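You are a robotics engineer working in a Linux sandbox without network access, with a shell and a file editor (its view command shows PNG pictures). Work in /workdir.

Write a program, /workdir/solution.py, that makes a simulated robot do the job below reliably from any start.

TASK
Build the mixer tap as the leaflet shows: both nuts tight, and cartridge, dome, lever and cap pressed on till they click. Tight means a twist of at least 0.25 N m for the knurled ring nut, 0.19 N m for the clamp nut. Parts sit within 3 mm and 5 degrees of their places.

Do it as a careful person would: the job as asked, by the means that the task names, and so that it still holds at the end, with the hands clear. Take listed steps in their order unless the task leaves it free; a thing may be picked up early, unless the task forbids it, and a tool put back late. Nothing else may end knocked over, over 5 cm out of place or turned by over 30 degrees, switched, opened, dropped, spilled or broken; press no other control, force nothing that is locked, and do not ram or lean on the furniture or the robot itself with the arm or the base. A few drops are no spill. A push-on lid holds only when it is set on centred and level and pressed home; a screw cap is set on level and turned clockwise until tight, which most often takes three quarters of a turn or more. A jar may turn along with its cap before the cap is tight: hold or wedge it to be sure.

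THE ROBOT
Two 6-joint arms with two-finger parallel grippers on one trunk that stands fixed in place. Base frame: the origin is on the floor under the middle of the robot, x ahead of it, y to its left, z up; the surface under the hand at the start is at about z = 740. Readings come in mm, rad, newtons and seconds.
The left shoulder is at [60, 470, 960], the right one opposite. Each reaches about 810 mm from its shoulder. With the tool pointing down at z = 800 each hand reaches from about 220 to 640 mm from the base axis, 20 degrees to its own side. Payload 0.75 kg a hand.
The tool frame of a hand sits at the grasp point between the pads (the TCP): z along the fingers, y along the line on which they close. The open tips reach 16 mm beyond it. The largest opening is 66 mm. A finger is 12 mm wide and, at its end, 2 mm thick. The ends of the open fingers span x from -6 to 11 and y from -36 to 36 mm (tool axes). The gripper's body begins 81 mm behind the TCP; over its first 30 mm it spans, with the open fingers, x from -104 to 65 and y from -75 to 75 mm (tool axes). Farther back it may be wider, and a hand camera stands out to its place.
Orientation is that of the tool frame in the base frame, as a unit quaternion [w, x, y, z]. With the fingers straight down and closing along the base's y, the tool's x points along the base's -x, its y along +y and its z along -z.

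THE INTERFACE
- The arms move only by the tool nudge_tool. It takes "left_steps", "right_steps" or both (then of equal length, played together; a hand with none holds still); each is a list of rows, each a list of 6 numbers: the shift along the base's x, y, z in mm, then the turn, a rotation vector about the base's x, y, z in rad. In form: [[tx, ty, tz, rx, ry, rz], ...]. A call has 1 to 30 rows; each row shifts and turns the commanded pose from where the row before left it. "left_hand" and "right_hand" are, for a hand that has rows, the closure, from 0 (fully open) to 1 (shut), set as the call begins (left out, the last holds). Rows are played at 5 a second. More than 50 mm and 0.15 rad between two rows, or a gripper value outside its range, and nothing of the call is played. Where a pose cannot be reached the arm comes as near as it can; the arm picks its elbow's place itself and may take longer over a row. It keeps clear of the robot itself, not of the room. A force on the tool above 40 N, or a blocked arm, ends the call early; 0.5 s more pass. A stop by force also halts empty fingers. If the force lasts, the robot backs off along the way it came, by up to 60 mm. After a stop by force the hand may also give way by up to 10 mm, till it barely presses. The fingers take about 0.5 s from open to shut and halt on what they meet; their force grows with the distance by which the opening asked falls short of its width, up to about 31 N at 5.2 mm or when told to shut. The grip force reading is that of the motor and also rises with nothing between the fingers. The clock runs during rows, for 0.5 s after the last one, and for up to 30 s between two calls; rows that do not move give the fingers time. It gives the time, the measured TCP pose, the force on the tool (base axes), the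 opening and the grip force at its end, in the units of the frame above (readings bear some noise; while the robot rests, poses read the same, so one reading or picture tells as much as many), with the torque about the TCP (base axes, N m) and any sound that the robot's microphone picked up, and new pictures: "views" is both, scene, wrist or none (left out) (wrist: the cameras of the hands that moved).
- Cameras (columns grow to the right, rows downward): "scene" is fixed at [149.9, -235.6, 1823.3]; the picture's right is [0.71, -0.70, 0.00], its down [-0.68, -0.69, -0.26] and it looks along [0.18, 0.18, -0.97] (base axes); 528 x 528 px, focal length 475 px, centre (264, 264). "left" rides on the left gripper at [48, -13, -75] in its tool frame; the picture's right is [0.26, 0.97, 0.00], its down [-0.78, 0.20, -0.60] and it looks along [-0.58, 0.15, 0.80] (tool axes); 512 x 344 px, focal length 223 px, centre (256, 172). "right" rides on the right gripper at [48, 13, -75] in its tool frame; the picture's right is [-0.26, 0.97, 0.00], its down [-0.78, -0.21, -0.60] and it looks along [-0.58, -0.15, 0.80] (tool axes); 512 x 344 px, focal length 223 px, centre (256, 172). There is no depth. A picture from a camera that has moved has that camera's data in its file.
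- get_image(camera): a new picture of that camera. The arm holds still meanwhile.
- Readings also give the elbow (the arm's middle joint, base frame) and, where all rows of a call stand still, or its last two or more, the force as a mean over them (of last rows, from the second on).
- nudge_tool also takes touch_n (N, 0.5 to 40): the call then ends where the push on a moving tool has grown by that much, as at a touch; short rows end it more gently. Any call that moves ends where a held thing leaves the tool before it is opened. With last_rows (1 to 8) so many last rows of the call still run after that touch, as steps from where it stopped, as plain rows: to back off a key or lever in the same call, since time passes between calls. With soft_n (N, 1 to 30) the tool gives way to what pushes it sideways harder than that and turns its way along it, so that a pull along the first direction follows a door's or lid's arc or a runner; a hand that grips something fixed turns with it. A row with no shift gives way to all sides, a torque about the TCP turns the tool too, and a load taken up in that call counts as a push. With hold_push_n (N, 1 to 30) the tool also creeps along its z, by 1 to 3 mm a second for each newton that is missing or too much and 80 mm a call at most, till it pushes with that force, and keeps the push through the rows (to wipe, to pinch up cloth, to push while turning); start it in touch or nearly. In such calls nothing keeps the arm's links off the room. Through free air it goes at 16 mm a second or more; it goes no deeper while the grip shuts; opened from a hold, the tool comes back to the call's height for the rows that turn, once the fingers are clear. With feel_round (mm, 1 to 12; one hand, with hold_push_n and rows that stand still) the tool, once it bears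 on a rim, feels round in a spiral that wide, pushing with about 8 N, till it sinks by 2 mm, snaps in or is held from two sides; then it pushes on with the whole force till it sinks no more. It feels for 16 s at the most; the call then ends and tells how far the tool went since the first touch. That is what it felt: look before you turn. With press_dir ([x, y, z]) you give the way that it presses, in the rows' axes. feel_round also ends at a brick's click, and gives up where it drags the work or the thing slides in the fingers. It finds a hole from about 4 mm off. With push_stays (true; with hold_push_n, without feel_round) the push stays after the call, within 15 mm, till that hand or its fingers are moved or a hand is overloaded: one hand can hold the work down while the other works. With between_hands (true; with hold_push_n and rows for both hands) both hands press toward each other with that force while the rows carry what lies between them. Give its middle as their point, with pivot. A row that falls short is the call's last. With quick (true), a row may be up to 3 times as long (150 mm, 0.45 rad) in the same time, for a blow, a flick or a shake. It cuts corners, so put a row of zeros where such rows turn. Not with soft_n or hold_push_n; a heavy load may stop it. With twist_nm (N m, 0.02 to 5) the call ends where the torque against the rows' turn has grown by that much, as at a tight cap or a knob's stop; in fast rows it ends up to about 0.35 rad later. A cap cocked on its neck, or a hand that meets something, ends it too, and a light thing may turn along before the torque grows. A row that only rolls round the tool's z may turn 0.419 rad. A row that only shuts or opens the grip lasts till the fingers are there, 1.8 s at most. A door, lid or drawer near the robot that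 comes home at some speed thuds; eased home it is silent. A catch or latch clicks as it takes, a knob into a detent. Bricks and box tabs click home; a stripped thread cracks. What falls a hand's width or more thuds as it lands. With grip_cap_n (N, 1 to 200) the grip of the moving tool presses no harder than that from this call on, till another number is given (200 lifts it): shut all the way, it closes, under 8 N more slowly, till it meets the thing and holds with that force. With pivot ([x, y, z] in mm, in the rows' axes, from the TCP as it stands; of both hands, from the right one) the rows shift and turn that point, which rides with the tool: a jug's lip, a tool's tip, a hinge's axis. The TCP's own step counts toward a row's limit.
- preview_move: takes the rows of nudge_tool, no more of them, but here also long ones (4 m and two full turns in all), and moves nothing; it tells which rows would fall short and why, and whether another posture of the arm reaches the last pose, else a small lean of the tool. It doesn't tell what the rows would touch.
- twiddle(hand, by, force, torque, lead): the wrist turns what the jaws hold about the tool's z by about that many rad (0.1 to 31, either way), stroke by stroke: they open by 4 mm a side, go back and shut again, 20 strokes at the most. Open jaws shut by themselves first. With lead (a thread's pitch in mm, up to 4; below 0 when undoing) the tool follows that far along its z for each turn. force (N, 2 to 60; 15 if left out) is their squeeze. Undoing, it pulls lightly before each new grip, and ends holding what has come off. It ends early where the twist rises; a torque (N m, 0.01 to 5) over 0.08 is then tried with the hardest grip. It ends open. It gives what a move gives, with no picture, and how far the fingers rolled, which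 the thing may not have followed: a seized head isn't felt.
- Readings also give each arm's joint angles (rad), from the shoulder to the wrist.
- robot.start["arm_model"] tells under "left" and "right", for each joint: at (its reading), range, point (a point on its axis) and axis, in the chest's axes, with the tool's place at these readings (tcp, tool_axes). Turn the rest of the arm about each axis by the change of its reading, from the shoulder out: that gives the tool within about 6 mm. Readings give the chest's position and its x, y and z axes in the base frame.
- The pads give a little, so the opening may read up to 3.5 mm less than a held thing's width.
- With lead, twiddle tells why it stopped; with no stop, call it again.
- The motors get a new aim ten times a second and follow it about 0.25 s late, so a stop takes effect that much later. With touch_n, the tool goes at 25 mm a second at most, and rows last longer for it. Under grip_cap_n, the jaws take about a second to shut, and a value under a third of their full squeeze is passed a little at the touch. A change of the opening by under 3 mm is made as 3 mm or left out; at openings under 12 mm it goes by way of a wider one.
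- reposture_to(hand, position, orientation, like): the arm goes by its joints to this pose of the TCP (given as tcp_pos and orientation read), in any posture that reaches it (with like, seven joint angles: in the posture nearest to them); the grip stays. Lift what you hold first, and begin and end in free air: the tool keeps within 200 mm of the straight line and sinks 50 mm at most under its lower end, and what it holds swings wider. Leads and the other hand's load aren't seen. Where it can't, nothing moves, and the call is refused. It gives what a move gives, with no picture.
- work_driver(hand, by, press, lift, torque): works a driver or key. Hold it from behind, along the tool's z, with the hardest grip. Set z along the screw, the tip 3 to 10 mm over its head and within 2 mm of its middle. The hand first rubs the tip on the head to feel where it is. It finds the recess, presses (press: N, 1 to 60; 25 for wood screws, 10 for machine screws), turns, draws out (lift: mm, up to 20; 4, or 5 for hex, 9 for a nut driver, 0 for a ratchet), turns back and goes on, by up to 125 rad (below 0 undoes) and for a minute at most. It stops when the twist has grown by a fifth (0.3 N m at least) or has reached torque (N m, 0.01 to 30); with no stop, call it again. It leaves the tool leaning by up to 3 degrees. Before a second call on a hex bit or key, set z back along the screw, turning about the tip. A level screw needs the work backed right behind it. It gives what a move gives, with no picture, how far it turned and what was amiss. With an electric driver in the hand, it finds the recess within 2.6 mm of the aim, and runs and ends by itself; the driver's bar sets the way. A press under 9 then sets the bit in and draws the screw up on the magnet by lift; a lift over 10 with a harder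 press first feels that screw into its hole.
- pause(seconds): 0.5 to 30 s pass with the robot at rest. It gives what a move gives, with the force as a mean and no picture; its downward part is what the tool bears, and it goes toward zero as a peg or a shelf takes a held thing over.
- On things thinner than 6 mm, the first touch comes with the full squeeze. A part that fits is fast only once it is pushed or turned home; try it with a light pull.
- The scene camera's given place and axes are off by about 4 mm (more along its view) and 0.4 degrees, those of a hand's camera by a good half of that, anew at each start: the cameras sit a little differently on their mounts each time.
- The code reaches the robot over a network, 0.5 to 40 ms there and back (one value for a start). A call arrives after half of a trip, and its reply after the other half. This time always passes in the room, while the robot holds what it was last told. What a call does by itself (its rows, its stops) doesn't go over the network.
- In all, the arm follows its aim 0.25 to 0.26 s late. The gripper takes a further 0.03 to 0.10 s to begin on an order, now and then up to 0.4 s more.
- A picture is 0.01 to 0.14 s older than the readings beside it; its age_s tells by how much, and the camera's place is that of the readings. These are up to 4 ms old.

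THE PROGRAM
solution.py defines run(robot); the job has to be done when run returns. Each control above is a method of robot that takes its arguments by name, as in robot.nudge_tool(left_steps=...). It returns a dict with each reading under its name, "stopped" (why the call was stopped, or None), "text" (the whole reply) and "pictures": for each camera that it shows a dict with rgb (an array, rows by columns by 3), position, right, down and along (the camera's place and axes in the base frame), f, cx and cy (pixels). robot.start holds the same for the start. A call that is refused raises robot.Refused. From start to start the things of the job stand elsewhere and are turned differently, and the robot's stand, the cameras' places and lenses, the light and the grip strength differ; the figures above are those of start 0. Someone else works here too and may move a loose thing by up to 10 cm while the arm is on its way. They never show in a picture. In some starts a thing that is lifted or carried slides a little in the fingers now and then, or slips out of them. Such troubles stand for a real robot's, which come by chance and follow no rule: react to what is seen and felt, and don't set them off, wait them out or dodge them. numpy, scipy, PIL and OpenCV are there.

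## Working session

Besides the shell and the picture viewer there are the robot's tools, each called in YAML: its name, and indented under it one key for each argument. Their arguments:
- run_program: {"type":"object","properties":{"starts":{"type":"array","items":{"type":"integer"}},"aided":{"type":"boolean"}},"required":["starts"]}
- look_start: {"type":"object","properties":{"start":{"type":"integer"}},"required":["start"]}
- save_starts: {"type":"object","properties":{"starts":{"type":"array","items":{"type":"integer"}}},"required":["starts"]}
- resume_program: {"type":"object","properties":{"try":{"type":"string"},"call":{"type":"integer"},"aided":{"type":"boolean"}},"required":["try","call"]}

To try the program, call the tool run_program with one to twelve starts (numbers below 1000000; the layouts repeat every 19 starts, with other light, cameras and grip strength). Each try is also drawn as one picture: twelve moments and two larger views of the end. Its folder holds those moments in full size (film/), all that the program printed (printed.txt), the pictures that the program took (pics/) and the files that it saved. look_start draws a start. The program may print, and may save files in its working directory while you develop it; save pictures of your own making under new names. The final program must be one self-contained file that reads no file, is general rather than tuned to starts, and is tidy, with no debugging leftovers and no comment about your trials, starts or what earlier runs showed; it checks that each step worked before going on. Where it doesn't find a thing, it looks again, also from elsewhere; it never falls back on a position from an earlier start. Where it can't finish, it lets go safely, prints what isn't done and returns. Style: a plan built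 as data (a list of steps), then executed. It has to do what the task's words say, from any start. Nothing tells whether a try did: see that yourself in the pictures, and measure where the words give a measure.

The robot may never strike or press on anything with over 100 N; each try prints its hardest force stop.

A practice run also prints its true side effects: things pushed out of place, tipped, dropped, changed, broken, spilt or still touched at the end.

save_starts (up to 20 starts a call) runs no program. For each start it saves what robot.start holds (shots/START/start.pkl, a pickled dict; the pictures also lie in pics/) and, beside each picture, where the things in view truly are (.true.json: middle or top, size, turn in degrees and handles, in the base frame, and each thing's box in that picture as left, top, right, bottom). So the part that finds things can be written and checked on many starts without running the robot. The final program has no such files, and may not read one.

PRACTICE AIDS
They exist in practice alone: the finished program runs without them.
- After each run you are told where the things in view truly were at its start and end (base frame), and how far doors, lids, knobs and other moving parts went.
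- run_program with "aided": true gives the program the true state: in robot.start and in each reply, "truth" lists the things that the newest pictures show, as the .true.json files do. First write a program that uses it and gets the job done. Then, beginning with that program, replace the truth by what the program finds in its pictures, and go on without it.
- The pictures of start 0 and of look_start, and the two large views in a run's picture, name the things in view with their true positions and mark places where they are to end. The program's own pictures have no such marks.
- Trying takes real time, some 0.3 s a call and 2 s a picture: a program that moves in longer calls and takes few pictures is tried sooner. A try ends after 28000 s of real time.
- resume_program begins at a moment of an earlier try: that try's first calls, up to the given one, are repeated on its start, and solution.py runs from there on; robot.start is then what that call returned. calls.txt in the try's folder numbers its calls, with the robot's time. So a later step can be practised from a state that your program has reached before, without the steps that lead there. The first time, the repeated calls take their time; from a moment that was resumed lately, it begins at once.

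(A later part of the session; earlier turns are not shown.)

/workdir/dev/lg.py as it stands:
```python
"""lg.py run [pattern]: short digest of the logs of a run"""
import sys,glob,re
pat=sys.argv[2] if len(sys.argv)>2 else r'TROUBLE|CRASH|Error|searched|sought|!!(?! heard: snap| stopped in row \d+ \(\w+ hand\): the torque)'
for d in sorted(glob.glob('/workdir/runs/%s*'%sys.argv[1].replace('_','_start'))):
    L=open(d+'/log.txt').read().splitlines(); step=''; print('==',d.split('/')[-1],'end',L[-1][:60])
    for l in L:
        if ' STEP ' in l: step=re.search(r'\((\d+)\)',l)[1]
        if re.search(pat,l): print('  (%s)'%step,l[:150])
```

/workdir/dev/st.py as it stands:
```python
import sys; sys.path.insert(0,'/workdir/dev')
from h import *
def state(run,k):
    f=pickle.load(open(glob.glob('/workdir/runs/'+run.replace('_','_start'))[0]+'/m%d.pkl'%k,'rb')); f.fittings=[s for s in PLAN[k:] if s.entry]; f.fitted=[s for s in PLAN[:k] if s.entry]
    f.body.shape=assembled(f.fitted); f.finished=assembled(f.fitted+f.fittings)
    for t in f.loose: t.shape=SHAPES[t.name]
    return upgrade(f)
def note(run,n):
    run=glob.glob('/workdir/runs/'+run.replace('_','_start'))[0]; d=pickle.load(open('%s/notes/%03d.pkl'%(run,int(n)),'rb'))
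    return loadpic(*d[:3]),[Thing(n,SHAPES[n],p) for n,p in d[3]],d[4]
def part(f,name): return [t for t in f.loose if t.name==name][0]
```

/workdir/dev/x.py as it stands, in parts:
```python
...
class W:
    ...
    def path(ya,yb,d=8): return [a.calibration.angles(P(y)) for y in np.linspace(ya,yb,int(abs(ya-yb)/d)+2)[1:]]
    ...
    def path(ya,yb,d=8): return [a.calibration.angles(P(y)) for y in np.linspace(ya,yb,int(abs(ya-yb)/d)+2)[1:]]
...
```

```bash
cd /workdir; cat src/c_models.py; python3 dev/lg.py 042 'TROUBLE|slipped' | head -60
```

```text
# ---------------------------------------------------------------- the board and the tap's parts
# Each part's frame has its origin in the middle of its foot and z up, as it sits on the tap.

TABLE_Z, BOARD_Z = 740.0, 756.0
SLAB = Block((-105, -340, -16), (105, 340, 0))
RAILS = [Block((x - 34, y + dy - 3.5, 0), (x + 34, y + dy + 3.5, 7))
         for x, y in ((-50, 125), (-50, 210), (50, 210)) for dy in (-12, 12)]
RESTS = [Block((46, -325, 0), (78, -293, 21)), Block((-81, -301, 0), (-55, -283, 14))]
BOARD = Shape(frame(SLAB, DARK, 2.5, 8) + sum((frame(b, WOOD, 0.5) for b in RAILS + RESTS), []), [SLAB] + RAILS + RESTS)
PLATE = Block((-60, -75, 0), (60, 75, 14))
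PIPE = np.array([(-27, 0, 27.5), (-202, 0, 50.3)])

SHAPES = {
    "body": Shape(frame(PLATE, BRIGHT, 1.0, 5, CREASE, False) + flanks((0, 0, 16), (0, 0, 100), 22, BRASS)
                  + rim(17.7, 127.6, IN, TOP, ANY, CREASE) + rim(20.2, 127.6, OUT, TOP, BRASS),
                  [PLATE, Tube(0, 22, 14, 97), Tube(17.7, 22, 97, 112), Tube(17.7, 20.2, 112, 128)], (0, 0, 20)),
    "base seal": Shape(rim(28, 5, OUT, TOP, DARK, radius=0.8) + rim(28, 0, OUT, FOOT, DARK, radius=0.8)
                       + rim(23, 5, IN, TOP, DARK, radius=1.2) + rim(23, 0, IN, FOOT, DARK, radius=1.2),
                       [Tube(23, 28, 0, 5)], (0, 0, 2.5)),
    "base ring": Shape(rim(22.7, 12, IN, TOP, METAL, CREASE) + rim(29.5, 10, OUT, TOP, METAL, CREASE),
                       [Tube(22.7, 29.5, 0, 10), Tube(22.7, 27, 10, 12)], (0, 0, 5.5)),
    "slide ring": Shape(rim(27.5, 7, OUT, TOP, BRIGHT) + rim(27.4, 0.2, OUT, FOOT, BRIGHT)
                        + rim(23, 6.7, IN, TOP, BRIGHT) + rim(23.1, 0.8, IN, FOOT, BRIGHT),
                        [Tube(23, 27.5, 0, 7)], (0, 0, 3.5)),
    "spout": Shape(rim(22.6, 55.5, IN, TOP, METAL, CREASE) + rim(28, 55.7, OUT, TOP, METAL, CREASE)
                   + faint(rim(28, 0, OUT, FOOT, ANY, CREASE) + rim(22.6, 0, IN, FOOT, ANY, CREASE))
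                   + flanks((0, 0, 2), (0, 0, 54), 23, METAL) + flanks(*PIPE, 9.5, METAL)
                   + posed(rim(11.3, 0, OUT, TOP, METAL), Pose(PIPE[1], swing(Z, PIPE[1] - PIPE[0])))
                   + flanks((-186, 0, 36), (-186, 0, 22), 10, ANY),
                   [Tube(22.6, 28, 0, 56), rod(*PIPE, 11.5), rod((-186, 0, 46), (-186, 0, 21), 11.5)], (-60, 0, 33)),
    "ring nut": Shape(rim(23, 11.7, IN, TOP, METAL, CREASE) + rim(27.9, 11.7, OUT, TOP, METAL, CREASE),
                      [Tube(23, 27.9, 0, 12)], (0, 0, 6)),
    "cartridge": Shape(flanks((0, 0, 2), (0, 0, 36), 17.5, BLUE) + rim(17.5, 0.5, OUT, FOOT, BLUE, radius=1)
                       + rim(17.5, 36.8, OUT, TOP, BLUE, radius=1) + rim(12, 49.7, OUT, TOP, BRIGHT, radius=1)
                       + flanks((0, 0, 40), (0, 0, 49), 12, BRIGHT)
                       + flanks((0, 0, 53), (0, 0, 67), 4.4, BRASS) + rim(4.4, 68.5, OUT, TOP, BRASS),
                       [Tube(0, 17.5, 0, 38), Tube(0, 12, 38, 50.5), Tube(0, 4.4, 50.5, 69)], (0, 0, 24)),
    "clamp nut": Shape(rim(24.7, 20.3, OUT, TOP, BRASS, CREASE, 1) + rim(12.3, 21, IN, TOP, BRASS, CREASE)
                       + rim(24.5, 0.3, OUT, FOOT, BRASS, CREASE) + rim(21, 0, IN, FOOT, BRASS, CREASE),
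                       [Tube(21, 24.5, 0, 18), Tube(12.3, 24.5, 18, 21)], (0, 0, 13)),
    "limiter ring": Shape(rim(16, 8, OUT, TOP, RED) + rim(15.7, 0, OUT, FOOT, RED)
                          + rim(12.3, 8, IN, TOP, RED) + rim(12.7, 0.6, IN, FOOT, RED), [Tube(12.4, 16, 0, 8)], (0, 0, 4)),
    "dome": Shape(rim(16.4, 32, IN, TOP, METAL, CREASE) + rim(28, 24.8, OUT, TOP, METAL, CREASE)
                  + faint(rim(28, 0, OUT, FOOT, ANY, CREASE) + rim(25, 0, IN, FOOT, ANY, CREASE)),
                  [Tube(25, 28, 0, 25), Tube(16.4, 25, 25, 28), Tube(16.4, 20, 28, 32)], (0, 0, 17)),
    "lever": Shape(rim(21.9, 19.5, OUT, TOP, METAL, CREASE) + rim(7.8, 25.7, OUT, TOP, ANY, CREASE)
                   + faint(rim(22, 0, OUT, FOOT, ANY, CREASE))
                   + line((-25, 9, 19.6), (-108, 9, 19.6), Y, Z, METAL, CREASE)
                   + line((-25, -9, 19.6), (-108, -9, 19.6), -Y, Z, METAL, CREASE)
                   + line((-110, -8, 19.6), (-110, 8, 19.6), -X, Z, METAL, CREASE),
                   [Tube(0, 22, 0, 20), Tube(0, 7.8, 20, 27), Block((-110, -9, 14), (-20, 9, 20))], (-16, 0, 12)),
    "cap": Shape(rim(12.1, 10.2, OUT, TOP, DARK, radius=1) + rim(12, 0, OUT, FOOT, DARK)
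                 + rim(8.6, 0, IN, FOOT, ANY, CREASE) + flanks((0, 0, 1), (0, 0, 9), 12, DARK),
                 [Tube(8.6, 12, 0, 7), Tube(0, 12, 7, 10.5)], (0, 0, 6)),
}
POINTED = ("spout", "lever")      # the other parts are round
EITHER_WAY_UP = ("base seal", "slide ring", "ring nut", "limiter ring")


def joined(tap, name, height):
    """The shape of the tap with one more part on it. Of the added edges only those of coloured parts are relied on."""
    shape, seat = SHAPES[name], Pose(Z * height)
    coloured = shape.wires[abs(norm(shape.wires[:, 12:15]) - 1) < 0.01]
    return Shape([tap.wires] + posed([coloured], seat), tap.solids + [Placed(shape, seat)], tap.centre)
== 042_start100 end 1445.0 STEP take the hands away (23) cpu 130 calls 727
  (2) 230.0 TROUBLE the right arm was stopped: stopped in row 4 (right hand): the held thing left the tool; the commanded pose is now the measured one 
  (6) 620.3 TROUBLE the spout sits askew in the fingers 
  (6) 655.1 TROUBLE the right arm was stopped: stopped in row 4 (right hand): the held thing left the tool; the commanded pose is now the measured one 
== 042_start102 end 1367.2 STEP take the hands away (23) cpu 126 calls 664
  (10) 677.1 TROUBLE the right hand does not get to its place 
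== 042_start104 end 1212.2 STEP take the hands away (23) cpu 93 calls 626
== 042_start108 end 1666.7 STEP take the hands away (23) cpu 100 calls 856
  (3) 307.9 TROUBLE the base ring does not go on 
  (3) 393.2 TROUBLE the base ring does not go on 
  (3) 481.3 TROUBLE the base ring does not go on 
== 042_start109 end 1194.1 TROUBLE the clamp nut is not in sight 
  (14) 895.4 TROUBLE the right arm was stopped: stopped in row 6 (right hand): the held thing left the tool; the commanded pose is now the measured one 
  (14) 1000.6 TROUBLE the clamp nut is not in sight 
  (14) 1098.1 TROUBLE the clamp nut is not in sight 
  (14) 1194.1 TROUBLE the clamp nut is not in sight 
== 042_start110 end 1532.0 STEP take the hands away (23) cpu 96 calls 761
  (3) 311.8 TROUBLE the left arm was stopped: stopped in row 7 (left hand): the held thing left the tool; the commanded pose is now the measured one 
== 042_start113 end 1406.0 STEP take the hands away (23) cpu 95 calls 747
  (3) 193.9 TROUBLE the left arm was stopped: stopped in row 4 (left hand): the held thing left the tool; the commanded pose is now the measured one 
== 042_start95 end 1718.5 STEP take the hands away (23) cpu 109 calls 898
  (1) 143.3 TROUBLE the right arm was stopped: stopped in row 4 (right hand): the held thing left the tool; the commanded pose is now the measured one 
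  (4) 307.8 TROUBLE the slide ring does not go on 
  (4) 384.9 TROUBLE the slide ring does not go on 
  (10) 874.5 TROUBLE the right hand does not get to its place 
  (11) 994.1 TROUBLE the spout is not seen on the tap 
  (15) 1354.2 TROUBLE the right hand does not get to its place 
== 042_start97 end 1317.8 STEP take the hands away (23) cpu 98 calls 671
== 042_start98 end 1492.5 STEP take the hands away (23) cpu 124 calls 770
```

```bash
cd /workdir/runs; grep -n -A14 'STEP start the clamp' 042_start109/log.txt | cut -c1-260; awk '$1>878 && $1<900' 042_start109/trace.txt | cut -c1-230
```

```text
172:834.5 STEP start the clamp nut (14) cpu 79 calls 421
173-834.5 pick left clamp nut (0 -25 0) [531.7 244.6 763.5] tilt 29.18 slant 4.83 
174-845.6 see clamp nut 0.85 [-0.2 1.8 -0.8] [-0.7 0.1 -0.1] #56 T[527.0 254.0 761.0] t29 y-150
175-852.6 at [-0.0 -0.4 1.1] [-9.6 5.2 2.8] 
176-856.1 set down clamp nut [320.0 97.1 740.0] tilt 0.00 slant 25.00 
177-860.6 load clamp nut 48.00 0.49 [0.5 -0.0 0.1] [0.1 -0.6 0.2] #57 T[313.0 107.0 772.0] t1 y-122
178-864.6 down [1.2 0.0 1.2] [0.4 -0.1 2.6] 
179-869.5 see clamp nut 0.61 [1.5 -0.4 -0.0] [-0.0 0.0 -0.0] #58 T[318.0 106.0 750.0] t0 y-121
180-869.5 pick right clamp nut (0 15 0) [322.6 96.8 753.0] tilt 0.00 slant 15.00 
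181-880.6 see clamp nut 0.55 [0.7 -0.1 0.0] [0.0 -0.0 -0.0] #59 T[318.0 106.0 750.0] t0 y-121
182-889.4 at [0.0 -0.0 -0.4] [3.2 6.4 1.1] 
183-895.4    !! heard: thud stopped in row 6 (right hand): the held thing left the tool; the commanded pose is now the measured one 
184-895.4 TROUBLE the right arm was stopped: stopped in row 6 (right hand): the held thing left the tool; the commanded pose is now the measured one 
185-922.5 searched clamp nut False () #60 
186-1000.6 searched clamp nut True () #61 
879.9 r follow<go<travel n23 [314.9 87.3 799.0] sp30 miss [-1.5 1.2 -4.5] dq [0.2 1.0 -1.2 -0.2 0.8 0.1] lead [-0.0 -1.7 0.7 -0.3 -0.9 2.1] off [0.0 -0.4 -2.5] F[-4.7 -11.1 2.4] w66 
880.6 r look<pick<bring n1 [315.0 87.4 799.0] sp30  lead [-0.0 -1.7 0.8 -0.3 -0.9 2.1] off [-1.0 0.7 -3.4] F[-4.4 -11.6 2.8] w66 
882.4 r follow<go<approach n6 [322.5 91.1 774.7] sp27 miss [1.5 -1.6 0.1] dq [-0.2 -0.3 0.6 -0.0 -0.4 0.0] lead [-0.0 -1.3 -0.1 -0.1 -0.4 2.1] off [-1.0 0.7 -3.4] F[-6.7 -13.7 3.0] w66 
883.4 r follow<settle<approach n2 [321.4 93.6 774.8] sp25 miss [0.3 1.0 -0.1] dq [-0.0 0.4 -0.8 0.2 0.5 -0.2] lead [0.0 -1.7 0.7 -0.3 -1.0 2.3] off [-0.7 0.5 -3.1] F[-6.4 -13.5 2.8] w66 
884.3 r follow<settle<approach n2 [320.9 91.6 773.4] sp26 miss [-0.1 -1.2 -1.1] dq [-0.0 -0.1 0.4 0.0 -0.2 -0.1] lead [0.1 -1.6 0.3 -0.3 -0.3 2.4] off [-0.8 0.5 -3.2] F[-4.8 -10.5 1.4] w66 
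885.2 r follow<settle<approach n2 [321.6 93.9 774.1] sp26 miss [0.2 1.3 0.4] dq [0.0 0.1 -0.3 0.0 -0.1 -0.1] lead [0.0 -1.7 0.6 -0.3 -0.6 2.5] off [-0.8 0.5 -3.2] F[0.9 -0.1 1.5] w66 
886.2 r follow<settle<approach n2 [321.1 92.8 772.9] sp26 miss [0.0 0.1 -0.8] dq [-0.0 -0.1 0.4 0.1 -0.5 0.2] lead [0.1 -1.6 0.2 -0.5 0.1 2.3] off [-0.8 0.5 -3.2] F[0.8 2.9 0.5] w66 
887.6 r follow<go<move n4 [323.8 93.7 763.2] sp23 miss [1.3 -1.7 0.1] dq [-0.2 -0.2 0.3 0.3 0.0 0.1] lead [0.4 -1.2 -0.2 -0.7 -0.2 2.4] off [-0.8 0.5 -3.2] F[-5.4 -12.6 3.7] w66 
888.5 r follow<settle<approach n2 [323.7 95.7 763.9] sp22 miss [1.0 0.5 0.5] dq [0.0 0.2 -0.4 -0.4 0.2 0.3] lead [0.4 -1.4 0.3 0.1 -0.7 1.8] off [-0.7 0.4 -3.1] F[-4.5 -8.1 2.6] w66 
889.4 r follow<settle<approach n2 [322.6 95.4 762.6] sp23 miss [-0.1 0.1 -1.0] dq [-0.0 0.0 0.2 0.1 -0.3 -0.2] lead [0.4 -1.4 0.0 -0.2 0.0 2.2] off [-0.7 0.3 -3.1] F[3.2 6.4 1.1] w66 
891.2 r shut<pick<bring n5 [322.2 95.3 762.6] sp22  lead [0.3 -1.4 0.2 -0.2 -0.3 2.0] off [-0.6 0.3 -3.1] F[-2.9 -6.7 2.2] w48 
892.9 r follow<go<move n6 [321.0 93.7 781.9] sp22 miss [-1.2 -1.6 -4.7] dq [-0.0 0.4 0.0 0.2 0.2 -0.1] lead [0.3 -3.4 -0.1 -0.4 -0.3 2.1] off [-0.6 0.3 -3.1] F[1.6 1.7 -6.4] w48 
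895.4 r follow<go<travel n19 [316.8 85.8 890.2] sp17 miss [-178.5 194.6 -72.4] dq [25.8 16.9 -17.1 -2.1 1.3 11.1] lead [-25.8 -19.6 16.8 2.0 -1.5 -9.1] off [0.0 0.0 0.0] F[3.3 5.8 1.1] w0 heard: thud | stopped in row 6 (right hand
896.3 l relax<recover<do n2 [250.8 450.1 1049.3] sp256  lead [0.1 -0.6 -0.5 -0.1 0.1 0.2] off [-0.1 0.2 -1.2] F[-3.6 0.4 -3.2] w66 
897.2 r relax<recover<do n2 [316.8 85.8 890.1] sp17  lead [0.2 -1.7 -0.5 -0.0 -0.1 -0.0] off [0.0 0.0 0.0] F[2.1 6.1 1.1] w0 
898.5 r open<recover<do n3 [317.2 85.3 890.1] sp17  lead [0.1 -1.7 -0.4 0.2 -0.3 -0.1] off [0.0 0.0 0.0] F[-4.3 -11.1 -0.6] w12 
```

```bash
cd /workdir/runs; for f in 03[3-9]_*/log.txt 04*/log.txt; do awk -v f=$f '/ pick /{p=$0} / at \[/{t=$1} /left the tool/ && /!!/{split(p,a," "); printf "%s %s %s %s dt=%.1f\n", f, a[3], a[4], a[5], $1-t}' $f; done | sed 's,/log.txt,,' ; grep -h ' pick ' 03[3-9]_*/log.txt 04*/log.txt | wc -l
```

```text
035_start40 right ring nut dt=5.9
036_start66 left spout (0 dt=4.3
036_start67 right clamp nut dt=6.1
036_start69 right clamp nut dt=4.2
042_start100 right base seal dt=5.7
042_start100 right spout (0 dt=5.6
042_start109 right clamp nut dt=6.0
042_start110 left base ring dt=12.9
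042_start113 left base ring dt=5.4
042_start95 right cartridge (1 dt=5.5
674
```

```bash
cd /workdir/runs; grep -n -A40 'STEP fit the spout' 042_start100/log.txt | cut -c1-220 | head -60
```

```text
91:472.5 STEP fit the spout (6) cpu 72 calls 249
92-472.5 pick right spout (1 -90 90) [523.4 -246.3 763.1] tilt 90.19 slant 4.72 
93-480.7 see spout 0.62 [-0.2 4.7 -0.0] [0.0 0.0 -0.4] #26 T[516.0 -279.0 761.0] t90 y84
94-486.5 at [-0.0 -0.1 0.4] [-5.9 -2.6 2.0] 
95-490.0 set down spout [547.8 -425.3 768.1] tilt 90.21 slant 4.71 
96-499.4 load spout 21.90 0.56 [0.8 0.1 3.3] [-0.1 -2.3 -0.8] #27 T[514.0 -342.0 780.0] t90 y-89
97-503.0 down [-0.2 0.1 -2.0] [2.6 0.0 -0.5] 
98-509.4 see spout 0.54 [-2.0 -0.0 0.0] [0.0 0.0 -1.9] #28 T[516.0 -339.0 761.0] t90 y-92
99-509.4 pick right spout (1 90 250) [514.3 -364.1 763.1] tilt 90.21 slant 20.13 
100-517.8 see spout 0.39 [1.0 1.2 0.0] [0.0 -0.0 -0.6] #29 T[516.0 -339.0 761.0] t90 y-92
101-525.4 at [0.5 -0.8 0.0] [-5.7 -1.5 2.2] 
102-528.8 set down spout [516.0 -241.9 743.3] tilt 6.88 slant 46.83 
103-538.9    jump [0.5 16.2 2.5 -51.4 1.7 -303.3] [-1.3 0.4 -0.7] 
104-539.7 load spout 21.60 0.28 [2.3 0.2 2.2] [0.3 0.7 -0.3] #30 T[534.0 -337.0 895.0] t29 y1
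105-541.0    jump [0.5 17.8 1.7 -56.4 4.6 -298.8] [-2.9 -0.3 0.0] 
106-546.2 down [-8.2 -4.6 90.6] [-7.1 -2.6 0.6] 
107-548.7    !! heard: thud None 
108-550.8    jump [1.2 0.9 18.2 -9.5 -22.8 14.2] [0.4 0.5 -4.9] 
109-552.9 see spout 0.32 [1.0 -0.6 -0.0] [-0.0 0.0 4.6] #31 T[510.0 -362.0 765.0] t21 y8
110-552.9 pick right spout (0 0 270) [510.1 -317.0 769.0] tilt 6.88 slant 6.88 
111-557.8 see spout 0.26 [-0.5 -1.6 -0.0] [0.0 0.0 1.1] #32 T[510.0 -362.0 765.0] t21 y8
112-571.0 searched spout False (([512.8 -329.9 768.8] 7.04)) #33 spout [512.8 -329.9 768.8] t7 0.42
113-571.0 pick right spout (0 0 270) [512.8 -329.9 768.8] tilt 7.04 slant 7.04 
114-580.2 see spout 0.26 [-0.6 -0.2 0.0] [-0.0 0.0 0.2] #34 T[510.0 -362.0 765.0] t21 y8
115-593.2 searched spout False (([512.9 -329.9 768.8] 7.05)) #35 spout [512.9 -329.9 768.8] t7 0.40
116-593.2 pick right spout (0 0 270) [512.9 -329.9 768.8] tilt 7.05 slant 7.05 
117-602.1 see spout 0.29 [-1.0 0.1 0.0] [0.0 0.0 0.6] #36 T[510.0 -362.0 765.0] t21 y8
118-609.5 at [0.2 -0.9 1.0] [1.9 0.8 -3.3] 
119-620.3 load spout 55.80 0.54 [11.7 0.7 -4.1] [-0.3 16.6 -0.1] #37 T[304.0 -44.0 931.0] t18 y-88
120-620.3 body 0.75 plate 29.89 [-0.6 3.1 0.0] -0.47 #38 T[391.0 -49.0 820.0] t0 y-90
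121-620.3 TROUBLE the spout sits askew in the fingers 
122-622.5 set down spout [515.8 -289.9 743.3] tilt 6.88 slant 6.88 
123-629.7 load spout 55.60 0.58 [-0.6 -0.1 -0.4] [-0.8 -2.5 -1.8] #39 T[515.0 -385.0 786.0] t17 y4
124-636.3 down [0.2 -1.1 -0.3] [-9.1 -2.3 1.2] 
125-641.3 see spout 0.51 [1.4 -1.2 -0.0] [0.0 0.0 -0.4] #40 T[515.0 -387.0 762.0] t8 y0
126-641.3 pick right spout (0 0 270) [515.7 -356.3 768.9] tilt 6.89 slant 6.89 
127-644.2 see spout 0.54 [0.2 0.3 -0.0] [0.0 0.0 -0.1] #41 T[515.0 -387.0 762.0] t8 y0
128-649.5 at [0.7 -0.1 -0.1] [1.1 0.1 3.1] 
129-655.1    !! stopped in row 4 (right hand): the held thing left the tool; the commanded pose is now the measured one 
130-655.1 TROUBLE the right arm was stopped: stopped in row 4 (right hand): the held thing left the tool; the commanded pose is now the measured one 
131-674.9 searched spout False (([513.5 -347.8 768.7] 6.92)) #42 spout [513.5 -347.8 768.7] t6 0.63
```

```bash
cd /workdir/runs; awk '$1>524 && $1<553' 042_start100/trace.txt | cut -c1-330; python3 - <<'E'
import sys; sys.path.insert(0,'/workdir/dev')
from st import *
f=state('042_100',6); print(np.degrees(f.arms[1].linkage.limits))
E
grep -n 'jump' 04*/log.txt 039*/log.txt| cut -c1-150
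```

```text
524.4 r follow<settle<approach n2 [516.4 -362.6 769.2] sp196 miss [1.3 -0.1 0.2] dq [0.0 0.2 -0.4 -0.2 0.4 0.3] lead [-0.2 -0.9 -0.4 -0.1 -0.3 -0.2] off [-1.0 0.0 -4.2] F[-7.1 -1.3 2.3] w41 
525.4 r follow<settle<approach n2 [515.6 -363.4 768.8] sp196 miss [0.4 -0.9 -0.0] dq [-0.1 0.0 -0.0 -0.0 -0.0 -0.1] lead [-0.1 -1.0 -0.4 0.2 0.2 -0.2] off [-1.0 0.0 -4.2] F[-5.7 -1.5 2.2] w41 
527.1 r shut<pick<prepare n5 [515.0 -363.0 768.4] sp196  lead [-0.1 -1.0 -0.4 -0.5 0.3 0.9] off [-1.0 0.0 -4.2] F[-3.0 -0.7 1.1] w22 
528.8 r follow<go<move n6 [512.8 -363.1 789.1] sp195 miss [-2.2 -0.1 -3.3] dq [0.1 0.4 0.0 -0.2 0.3 0.3] lead [-0.2 -2.6 -0.8 0.3 -0.0 -0.6] off [-1.0 0.0 -4.2] F[1.6 -0.1 -10.0] w22 
538.9 r follow<go<travel n50 [525.3 -305.1 907.3] sp233 miss [0.6 -0.1 107.3] dq [-0.4 -15.8 -2.4 50.4 -2.7 304.3] lead [0.4 14.9 1.3 -47.7 2.2 -307.3] off [-1.0 -0.0 -4.2] F[-1.3 0.4 -0.7] w22 
539.7 r look<set_down<prepare n1 [525.1 -305.0 907.1] sp233  lead [-0.0 -1.0 -0.5 -0.0 -0.1 -0.1] off [0.0 0.0 0.0] F[-0.5 0.1 -1.7] w22 
541.0 r follow<go<move n26 [522.4 -305.2 894.0] sp234 miss [-2.3 -1.1 109.2] dq [-0.3 -17.1 -1.9 56.3 -4.3 299.0] lead [0.5 16.8 1.2 -56.5 4.5 -298.8] off [0.0 0.0 0.0] F[-2.9 -0.3 0.0] w22 
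542.0 r follow<settle<set_down n2 [521.7 -306.0 882.7] sp234 miss [-0.9 -0.8 -6.5] dq [-0.2 0.7 -0.3 2.6 -0.2 -3.0] lead [0.2 -1.0 0.2 -2.8 -0.1 3.1] off [0.0 0.0 0.0] F[-1.9 -1.1 -1.0] w22 
542.7 r follow<settle<set_down n2 [521.6 -306.0 882.5] sp234 miss [-0.2 -0.2 4.0] dq [-0.0 -0.6 -0.3 3.1 0.3 -3.2] lead [0.2 -0.4 0.4 -5.5 -0.3 6.3] off [-1.0 0.7 -5.9] F[-2.1 -2.0 0.1] w22 
543.6 r follow<settle<set_down n2 [521.4 -306.0 880.5] sp234 miss [-0.3 -0.2 2.2] dq [-0.0 -0.3 -0.2 2.1 0.2 -2.4] lead [0.2 -0.3 0.5 -6.0 -0.4 7.2] off [-0.9 0.8 -4.1] F[-2.6 -1.3 0.2] w22 
546.2 r follow<set_down<prepare n43 [520.5 -307.4 870.4] sp234 miss [-4.2 -3.3 93.5] dq [-0.8 -15.6 -1.7 58.4 -5.9 296.1] lead [1.0 15.2 1.6 -61.0 7.1 -292.2] off [-0.8 1.0 -3.4] F[-7.1 -2.6 0.6] w22 
547.3 r relax<let_go<set_down n2 [514.0 -315.1 952.5] sp200  lead [0.9 7.9 8.4 -44.2 -16.0 50.4] off [-0.8 1.0 -3.4] F[0.7 -0.2 -9.0] w22 
548.7 r open<let_go<set_down n3 [516.3 -314.6 958.2] sp198  lead [1.1 8.3 8.8 -44.8 -15.9 50.8] off [-0.8 1.0 -3.4] F[2.5 2.2 -4.1] w41 heard: thud
550.8 r follow<let_go<set_down n7 [487.6 -320.8 1082.0] sp138 miss [-3.2 -7.8 90.4] dq [-1.0 -1.6 -17.8 9.1 23.0 -13.8] lead [1.3 -0.4 18.0 -11.3 -23.8 16.9] off [-0.8 1.0 -3.4] F[0.4 0.5 -4.9] w41 
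552.2 r open<let_go<set_down n3 [487.6 -320.3 1083.1] sp137  lead [0.1 -0.8 -0.3 -1.4 -0.3 0.8] off [0.0 0.0 0.0] F[1.5 -0.1 -5.3] w66 
552.9 r look<set_down<prepare n1 [487.6 -320.1 1083.4] sp138  lead [0.0 -0.7 -0.4 -1.3 -0.2 0.8] off [0.0 0.0 0.0] F[0.2 0.2 -4.4] w66 
[[-175.   -92.8   -9.2 -175.  -105.  -175. ]
 [ 175.    81.2  166.8  175.   126.   175. ]]
041_start91/log.txt:4:1041.8    jump [0.3 1.2 0.4 -0.2 0.4 0.5] [0.2 0.2 0.2 0.2 0.2 0.2] 
042_start100/log.txt:103:538.9    jump [0.5 16.2 2.5 -51.4 1.7 -303.3] [-1.3 0.4 -0.7] 
042_start100/log.txt:105:541.0    jump [0.5 17.8 1.7 -56.4 4.6 -298.8] [-2.9 -0.3 0.0] 
042_start100/log.txt:108:550.8    jump [1.2 0.9 18.2 -9.5 -22.8 14.2] [0.4 0.5 -4.9] 
039_start81/log.txt:15:162.5    jump [0.5 -0.0 0.1 2.4 0.4 -1.8] [0.2 0.2 0.2 0.2 0.2 0.2] 
039_start81/log.txt:207:984.4    jump [-0.0 1.0 1.0 0.1 -1.3 0.0] [0.2 0.2 0.2 0.2 0.2 0.2] 
039_start83/log.txt:201:998.0    jump [0.1 0.6 -1.5 0.1 1.2 0.1] [0.2 0.2 0.2 0.2 0.2 0.2] 
039_start90/log.txt:126:579.4    jump [-0.1 -0.6 1.4 0.1 -1.0 0.1] [0.2 0.2 0.2 0.2 0.2 0.2] 
039_start91/log.txt:15:172.5    jump [-0.0 -0.2 0.2 1.0 0.1 -1.2] [0.2 0.2 0.2 0.2 0.2 0.2] 
039_start91/log.txt:16:174.4    jump [0.1 -0.0 2.3 -0.4 -6.9 0.6] [0.2 2.8 3.1 0.2 0.9 0.2] 
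039_start91/log.txt:18:177.9    jump [2.4 -1.7 0.2 -0.1 -0.3 -0.2] [1.5 0.2 0.2 0.3 0.2 0.3] 
039_start91/log.txt:203:1041.7    jump [-0.0 1.3 0.2 0.1 0.5 -0.2] [0.2 0.2 0.2 0.2 0.2 0.2] 
039_start91/log.txt:268:1390.2    jump [0.3 -0.1 0.2 2.0 0.0 -2.3] [0.2 0.2 0.2 0.2 0.2 0.2] 
039_start91/log.txt:270:1395.2    jump [0.0 0.1 -0.3 -1.4 -0.7 2.3] [0.2 0.2 0.2 0.2 0.2 0.2] 
039_start92/log.txt:2:36.5    jump [0.2 1.1 -2.0 -0.2 1.1 -0.1] [0.2 0.2 0.3 0.2 0.2 0.2] 
039_start92/log.txt:35:285.7    jump [0.5 0.5 -2.1 -0.1 0.9 0.0] [0.2 0.2 0.2 0.2 0.2 0.2] 
039_start92/log.txt:172:880.9    jump [0.0 0.9 -1.6 0.0 0.9 0.3] [0.2 0.2 0.2 0.2 0.2 0.2] 
039_start92/log.txt:278:1383.6    jump [-0.1 -0.9 1.4 0.1 -1.1 -0.4] [0.2 0.2 0.2 0.2 0.2 0.2] 
039_start94/log.txt:40:246.7    jump [0.1 0.5 -1.7 -0.1 1.1 0.3] [0.2 0.2 0.2 0.2 0.2 0.2] 
039_start94/log.txt:152:760.6    jump [-0.1 0.9 -1.8 0.1 0.9 0.2] [0.2 0.2 0.2 0.2 0.2 0.2] 
039_start94/log.txt:153:761.5    jump [0.1 0.6 1.6 -0.1 -0.9 -0.0] [0.2 0.2 0.2 0.2 0.2 0.2] 
```

```bash
cd /workdir/runs; awk '$1>664 && $1<678' 042_start102/trace.txt | cut -c1-230; echo; awk '$1>864 && $1<875' 042_start95/trace.txt | cut -c1-230;  echo; awk '$1>1344 && $1<1355' 042_start95/trace.txt | cut -c1-230
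```

```text
670.5 r follow<go<grip_nut n27 [496.9 -104.4 884.5] sp23 miss [0.3 -0.3 4.2] dq [-0.0 -0.5 0.2 -0.1 0.0 0.1] lead [0.1 -1.6 -0.6 -0.1 0.3 -0.5] off [0.7 -0.2 -1.0] F[11.5 10.2 0.2] w66 
671.4 r follow<settle<grip_nut n2 [497.4 -104.0 881.8] sp24 miss [1.0 0.1 1.6] dq [-0.1 -0.1 -0.2 0.1 -0.0 0.0] lead [0.2 -1.5 -0.4 0.1 0.4 -0.5] off [0.7 -0.2 -1.0] F[11.9 9.8 1.1] w66 
672.4 r follow<settle<grip_nut n2 [496.2 -103.6 881.8] sp24 miss [-0.2 0.6 1.2] dq [0.1 -0.0 -0.2 0.0 0.2 -0.0] lead [0.1 -1.5 -0.2 0.1 0.2 -0.4] off [0.7 -0.2 -1.0] F[5.3 5.3 -1.2] w66 
673.3 r follow<settle<grip_nut n2 [496.1 -105.3 877.0] sp25 miss [-0.3 -1.1 -3.3] dq [-0.0 0.0 0.5 -0.1 -0.4 0.0] lead [0.1 -0.2 -0.8 -0.0 0.6 -0.4] off [0.7 -0.2 -1.0] F[3.3 2.0 3.4] w66 
674.3 r follow<settle<grip_nut n2 [496.9 -104.7 878.7] sp24 miss [0.4 -0.6 -1.6] dq [-0.0 0.3 -0.2 -0.2 0.1 -0.0] lead [0.1 -0.5 -1.0 0.3 0.5 -0.4] off [0.7 -0.2 -1.0] F[-10.1 -8.8 0.5] w66 
675.2 r follow<settle<grip_nut n2 [496.2 -102.8 882.1] sp23 miss [-0.4 1.2 1.9] dq [0.0 0.2 -0.7 0.3 0.6 -0.0] lead [0.1 -2.1 -0.3 -0.1 -0.0 -0.3] off [0.7 -0.2 -1.0] F[-2.8 -2.7 -3.8] w66 
676.2 r follow<settle<grip_nut n2 [496.8 -102.7 879.8] sp23 miss [0.1 1.2 -0.4] dq [0.0 0.0 0.0 0.2 -0.3 0.0] lead [0.1 -0.3 -0.4 -0.4 0.2 -0.4] off [0.7 -0.2 -1.0] F[1.5 1.8 3.2] w66 
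677.1 r follow<settle<grip_nut n2 [495.4 -106.4 875.5] sp23 miss [-1.1 -2.4 -4.3] dq [-0.0 0.2 0.5 -0.3 0.0 0.0] lead [0.1 -0.5 -0.9 0.0 0.5 -0.4] off [0.7 -0.2 -1.0] F[-7.6 -6.7 -0.7] w66 

868.2 r follow<go<grip_nut n27 [440.4 -45.1 886.4] sp22 miss [0.1 0.1 7.4] dq [0.0 -0.8 0.1 0.0 0.2 -0.3] lead [0.0 -1.3 -1.3 -0.4 -0.1 0.7] off [-2.4 -1.7 -2.2] F[3.1 3.2 -1.6] w66 
869.1 r follow<settle<grip_nut n2 [441.1 -45.2 880.7] sp24 miss [1.0 0.3 1.6] dq [-0.0 0.0 -0.3 -0.1 0.1 -0.0] lead [0.1 -1.4 -0.9 -0.4 -0.2 0.9] off [-2.4 -1.7 -2.2] F[9.3 10.5 0.3] w66 
870.0 r follow<settle<grip_nut n2 [439.2 -45.4 876.8] sp25 miss [-0.9 0.2 -2.7] dq [-0.0 -0.0 0.6 0.2 -0.5 -0.1] lead [0.1 -1.3 -1.6 -0.4 0.3 0.9] off [-2.4 -1.7 -2.2] F[12.5 13.1 -1.4] w66 
870.9 r follow<settle<grip_nut n2 [441.6 -44.9 882.9] sp24 miss [1.4 0.5 3.8] dq [-0.0 -0.0 -0.6 -0.2 0.4 0.0] lead [0.1 -1.3 -1.4 -0.4 -0.0 0.9] off [-2.4 -1.7 -2.2] F[-1.8 -1.7 -3.6] w66 
871.8 r follow<settle<grip_nut n2 [439.7 -45.2 876.4] sp25 miss [-0.4 0.3 -2.7] dq [0.0 0.1 0.3 0.1 -0.4 -0.0] lead [0.1 -1.4 -1.3 -0.3 0.2 0.9] off [-2.4 -1.7 -2.2] F[12.3 14.1 -0.7] w66 
872.7 r follow<settle<grip_nut n2 [440.2 -45.1 882.2] sp24 miss [0.0 0.3 3.1] dq [0.0 -0.1 -0.5 -0.0 0.5 0.1] lead [0.0 -1.3 -1.4 -0.5 -0.2 0.9] off [-2.4 -1.7 -2.2] F[-0.8 -0.3 -3.9] w66 
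873.6 r follow<settle<grip_nut n2 [441.1 -45.2 880.4] sp24 miss [1.2 0.2 1.3] dq [-0.0 -0.3 0.3 -0.2 -0.5 -0.0] lead [0.1 0.1 -1.6 -0.3 0.3 0.9] off [-2.4 -1.7 -2.2] F[3.6 2.9 2.4] w66 
874.5 r follow<settle<grip_nut n2 [438.6 -47.2 875.9] sp25 miss [-1.5 -1.7 -3.3] dq [0.0 0.2 0.2 -0.0 0.3 -0.0] lead [0.0 -0.1 -1.1 -0.2 -0.0 0.9] off [-2.4 -1.7 -2.2] F[-1.2 -0.6 2.2] w66 

1347.8 r follow<go<grip_nut n17 [440.8 -44.6 898.9] sp17 miss [-0.3 1.1 -0.8] dq [0.0 0.7 -1.1 0.2 0.8 -0.3] lead [0.0 -1.3 0.9 -0.0 -1.1 1.9] off [0.2 -0.5 0.4] F[-9.0 -9.1 -0.6] w66 
1348.7 r follow<settle<grip_nut n2 [441.0 -44.7 898.7] sp17 miss [-0.5 0.5 -0.1] dq [-0.0 0.2 -0.3 0.2 0.2 -0.0] lead [0.0 -1.4 1.2 -0.4 -1.3 2.1] off [0.3 -0.5 0.3] F[-9.7 -10.0 -0.9] w66 
1349.6 r follow<settle<grip_nut n2 [442.7 -46.3 898.6] sp17 miss [1.2 -1.1 0.0] dq [-0.0 0.0 -0.0 -0.4 0.0 0.5] lead [0.0 -1.4 1.2 0.1 -1.3 1.6] off [0.3 -0.5 0.3] F[-9.7 -9.9 -1.4] w66 
1350.5 r follow<settle<grip_nut n2 [441.4 -45.8 897.9] sp17 miss [0.2 -0.3 -0.9] dq [-0.0 0.0 0.1 -0.0 -0.1 -0.0] lead [0.1 -1.5 1.1 0.1 -0.8 1.7] off [0.3 -0.5 0.3] F[4.5 4.6 1.4] w66 
1351.5 r follow<settle<grip_nut n2 [440.5 -45.9 898.1] sp17 miss [-1.0 -0.2 -1.5] dq [0.0 0.1 0.1 0.1 0.1 0.0] lead [0.0 -2.8 1.0 0.1 -0.9 1.7] off [0.3 -0.5 0.3] F[14.1 15.0 1.3] w66 
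1352.4 r follow<settle<grip_nut n2 [441.8 -44.6 904.0] sp16 miss [0.7 0.7 4.6] dq [-0.0 0.0 -1.0 0.1 0.7 -0.0] lead [0.0 -2.8 1.5 0.0 -1.6 1.7] off [0.3 -0.5 0.3] F[7.1 7.4 -1.0] w66 
1353.3 r follow<settle<grip_nut n2 [440.2 -46.5 897.7] sp18 miss [-0.8 -1.1 -2.0] dq [0.0 -0.1 0.6 -0.1 -0.2 0.2] lead [0.0 -2.7 0.7 0.1 -1.1 1.5] off [0.3 -0.5 0.3] F[-0.1 -0.1 -4.1] w66 
1354.2 r follow<settle<grip_nut n2 [442.1 -44.8 903.4] sp16 miss [0.9 0.7 3.7] dq [-0.0 -0.0 -0.7 0.0 0.4 -0.1] lead [0.1 -2.6 1.2 0.1 -1.4 1.7] off [0.3 -0.5 0.3] F[-2.8 -1.6 -3.4] w66 
```

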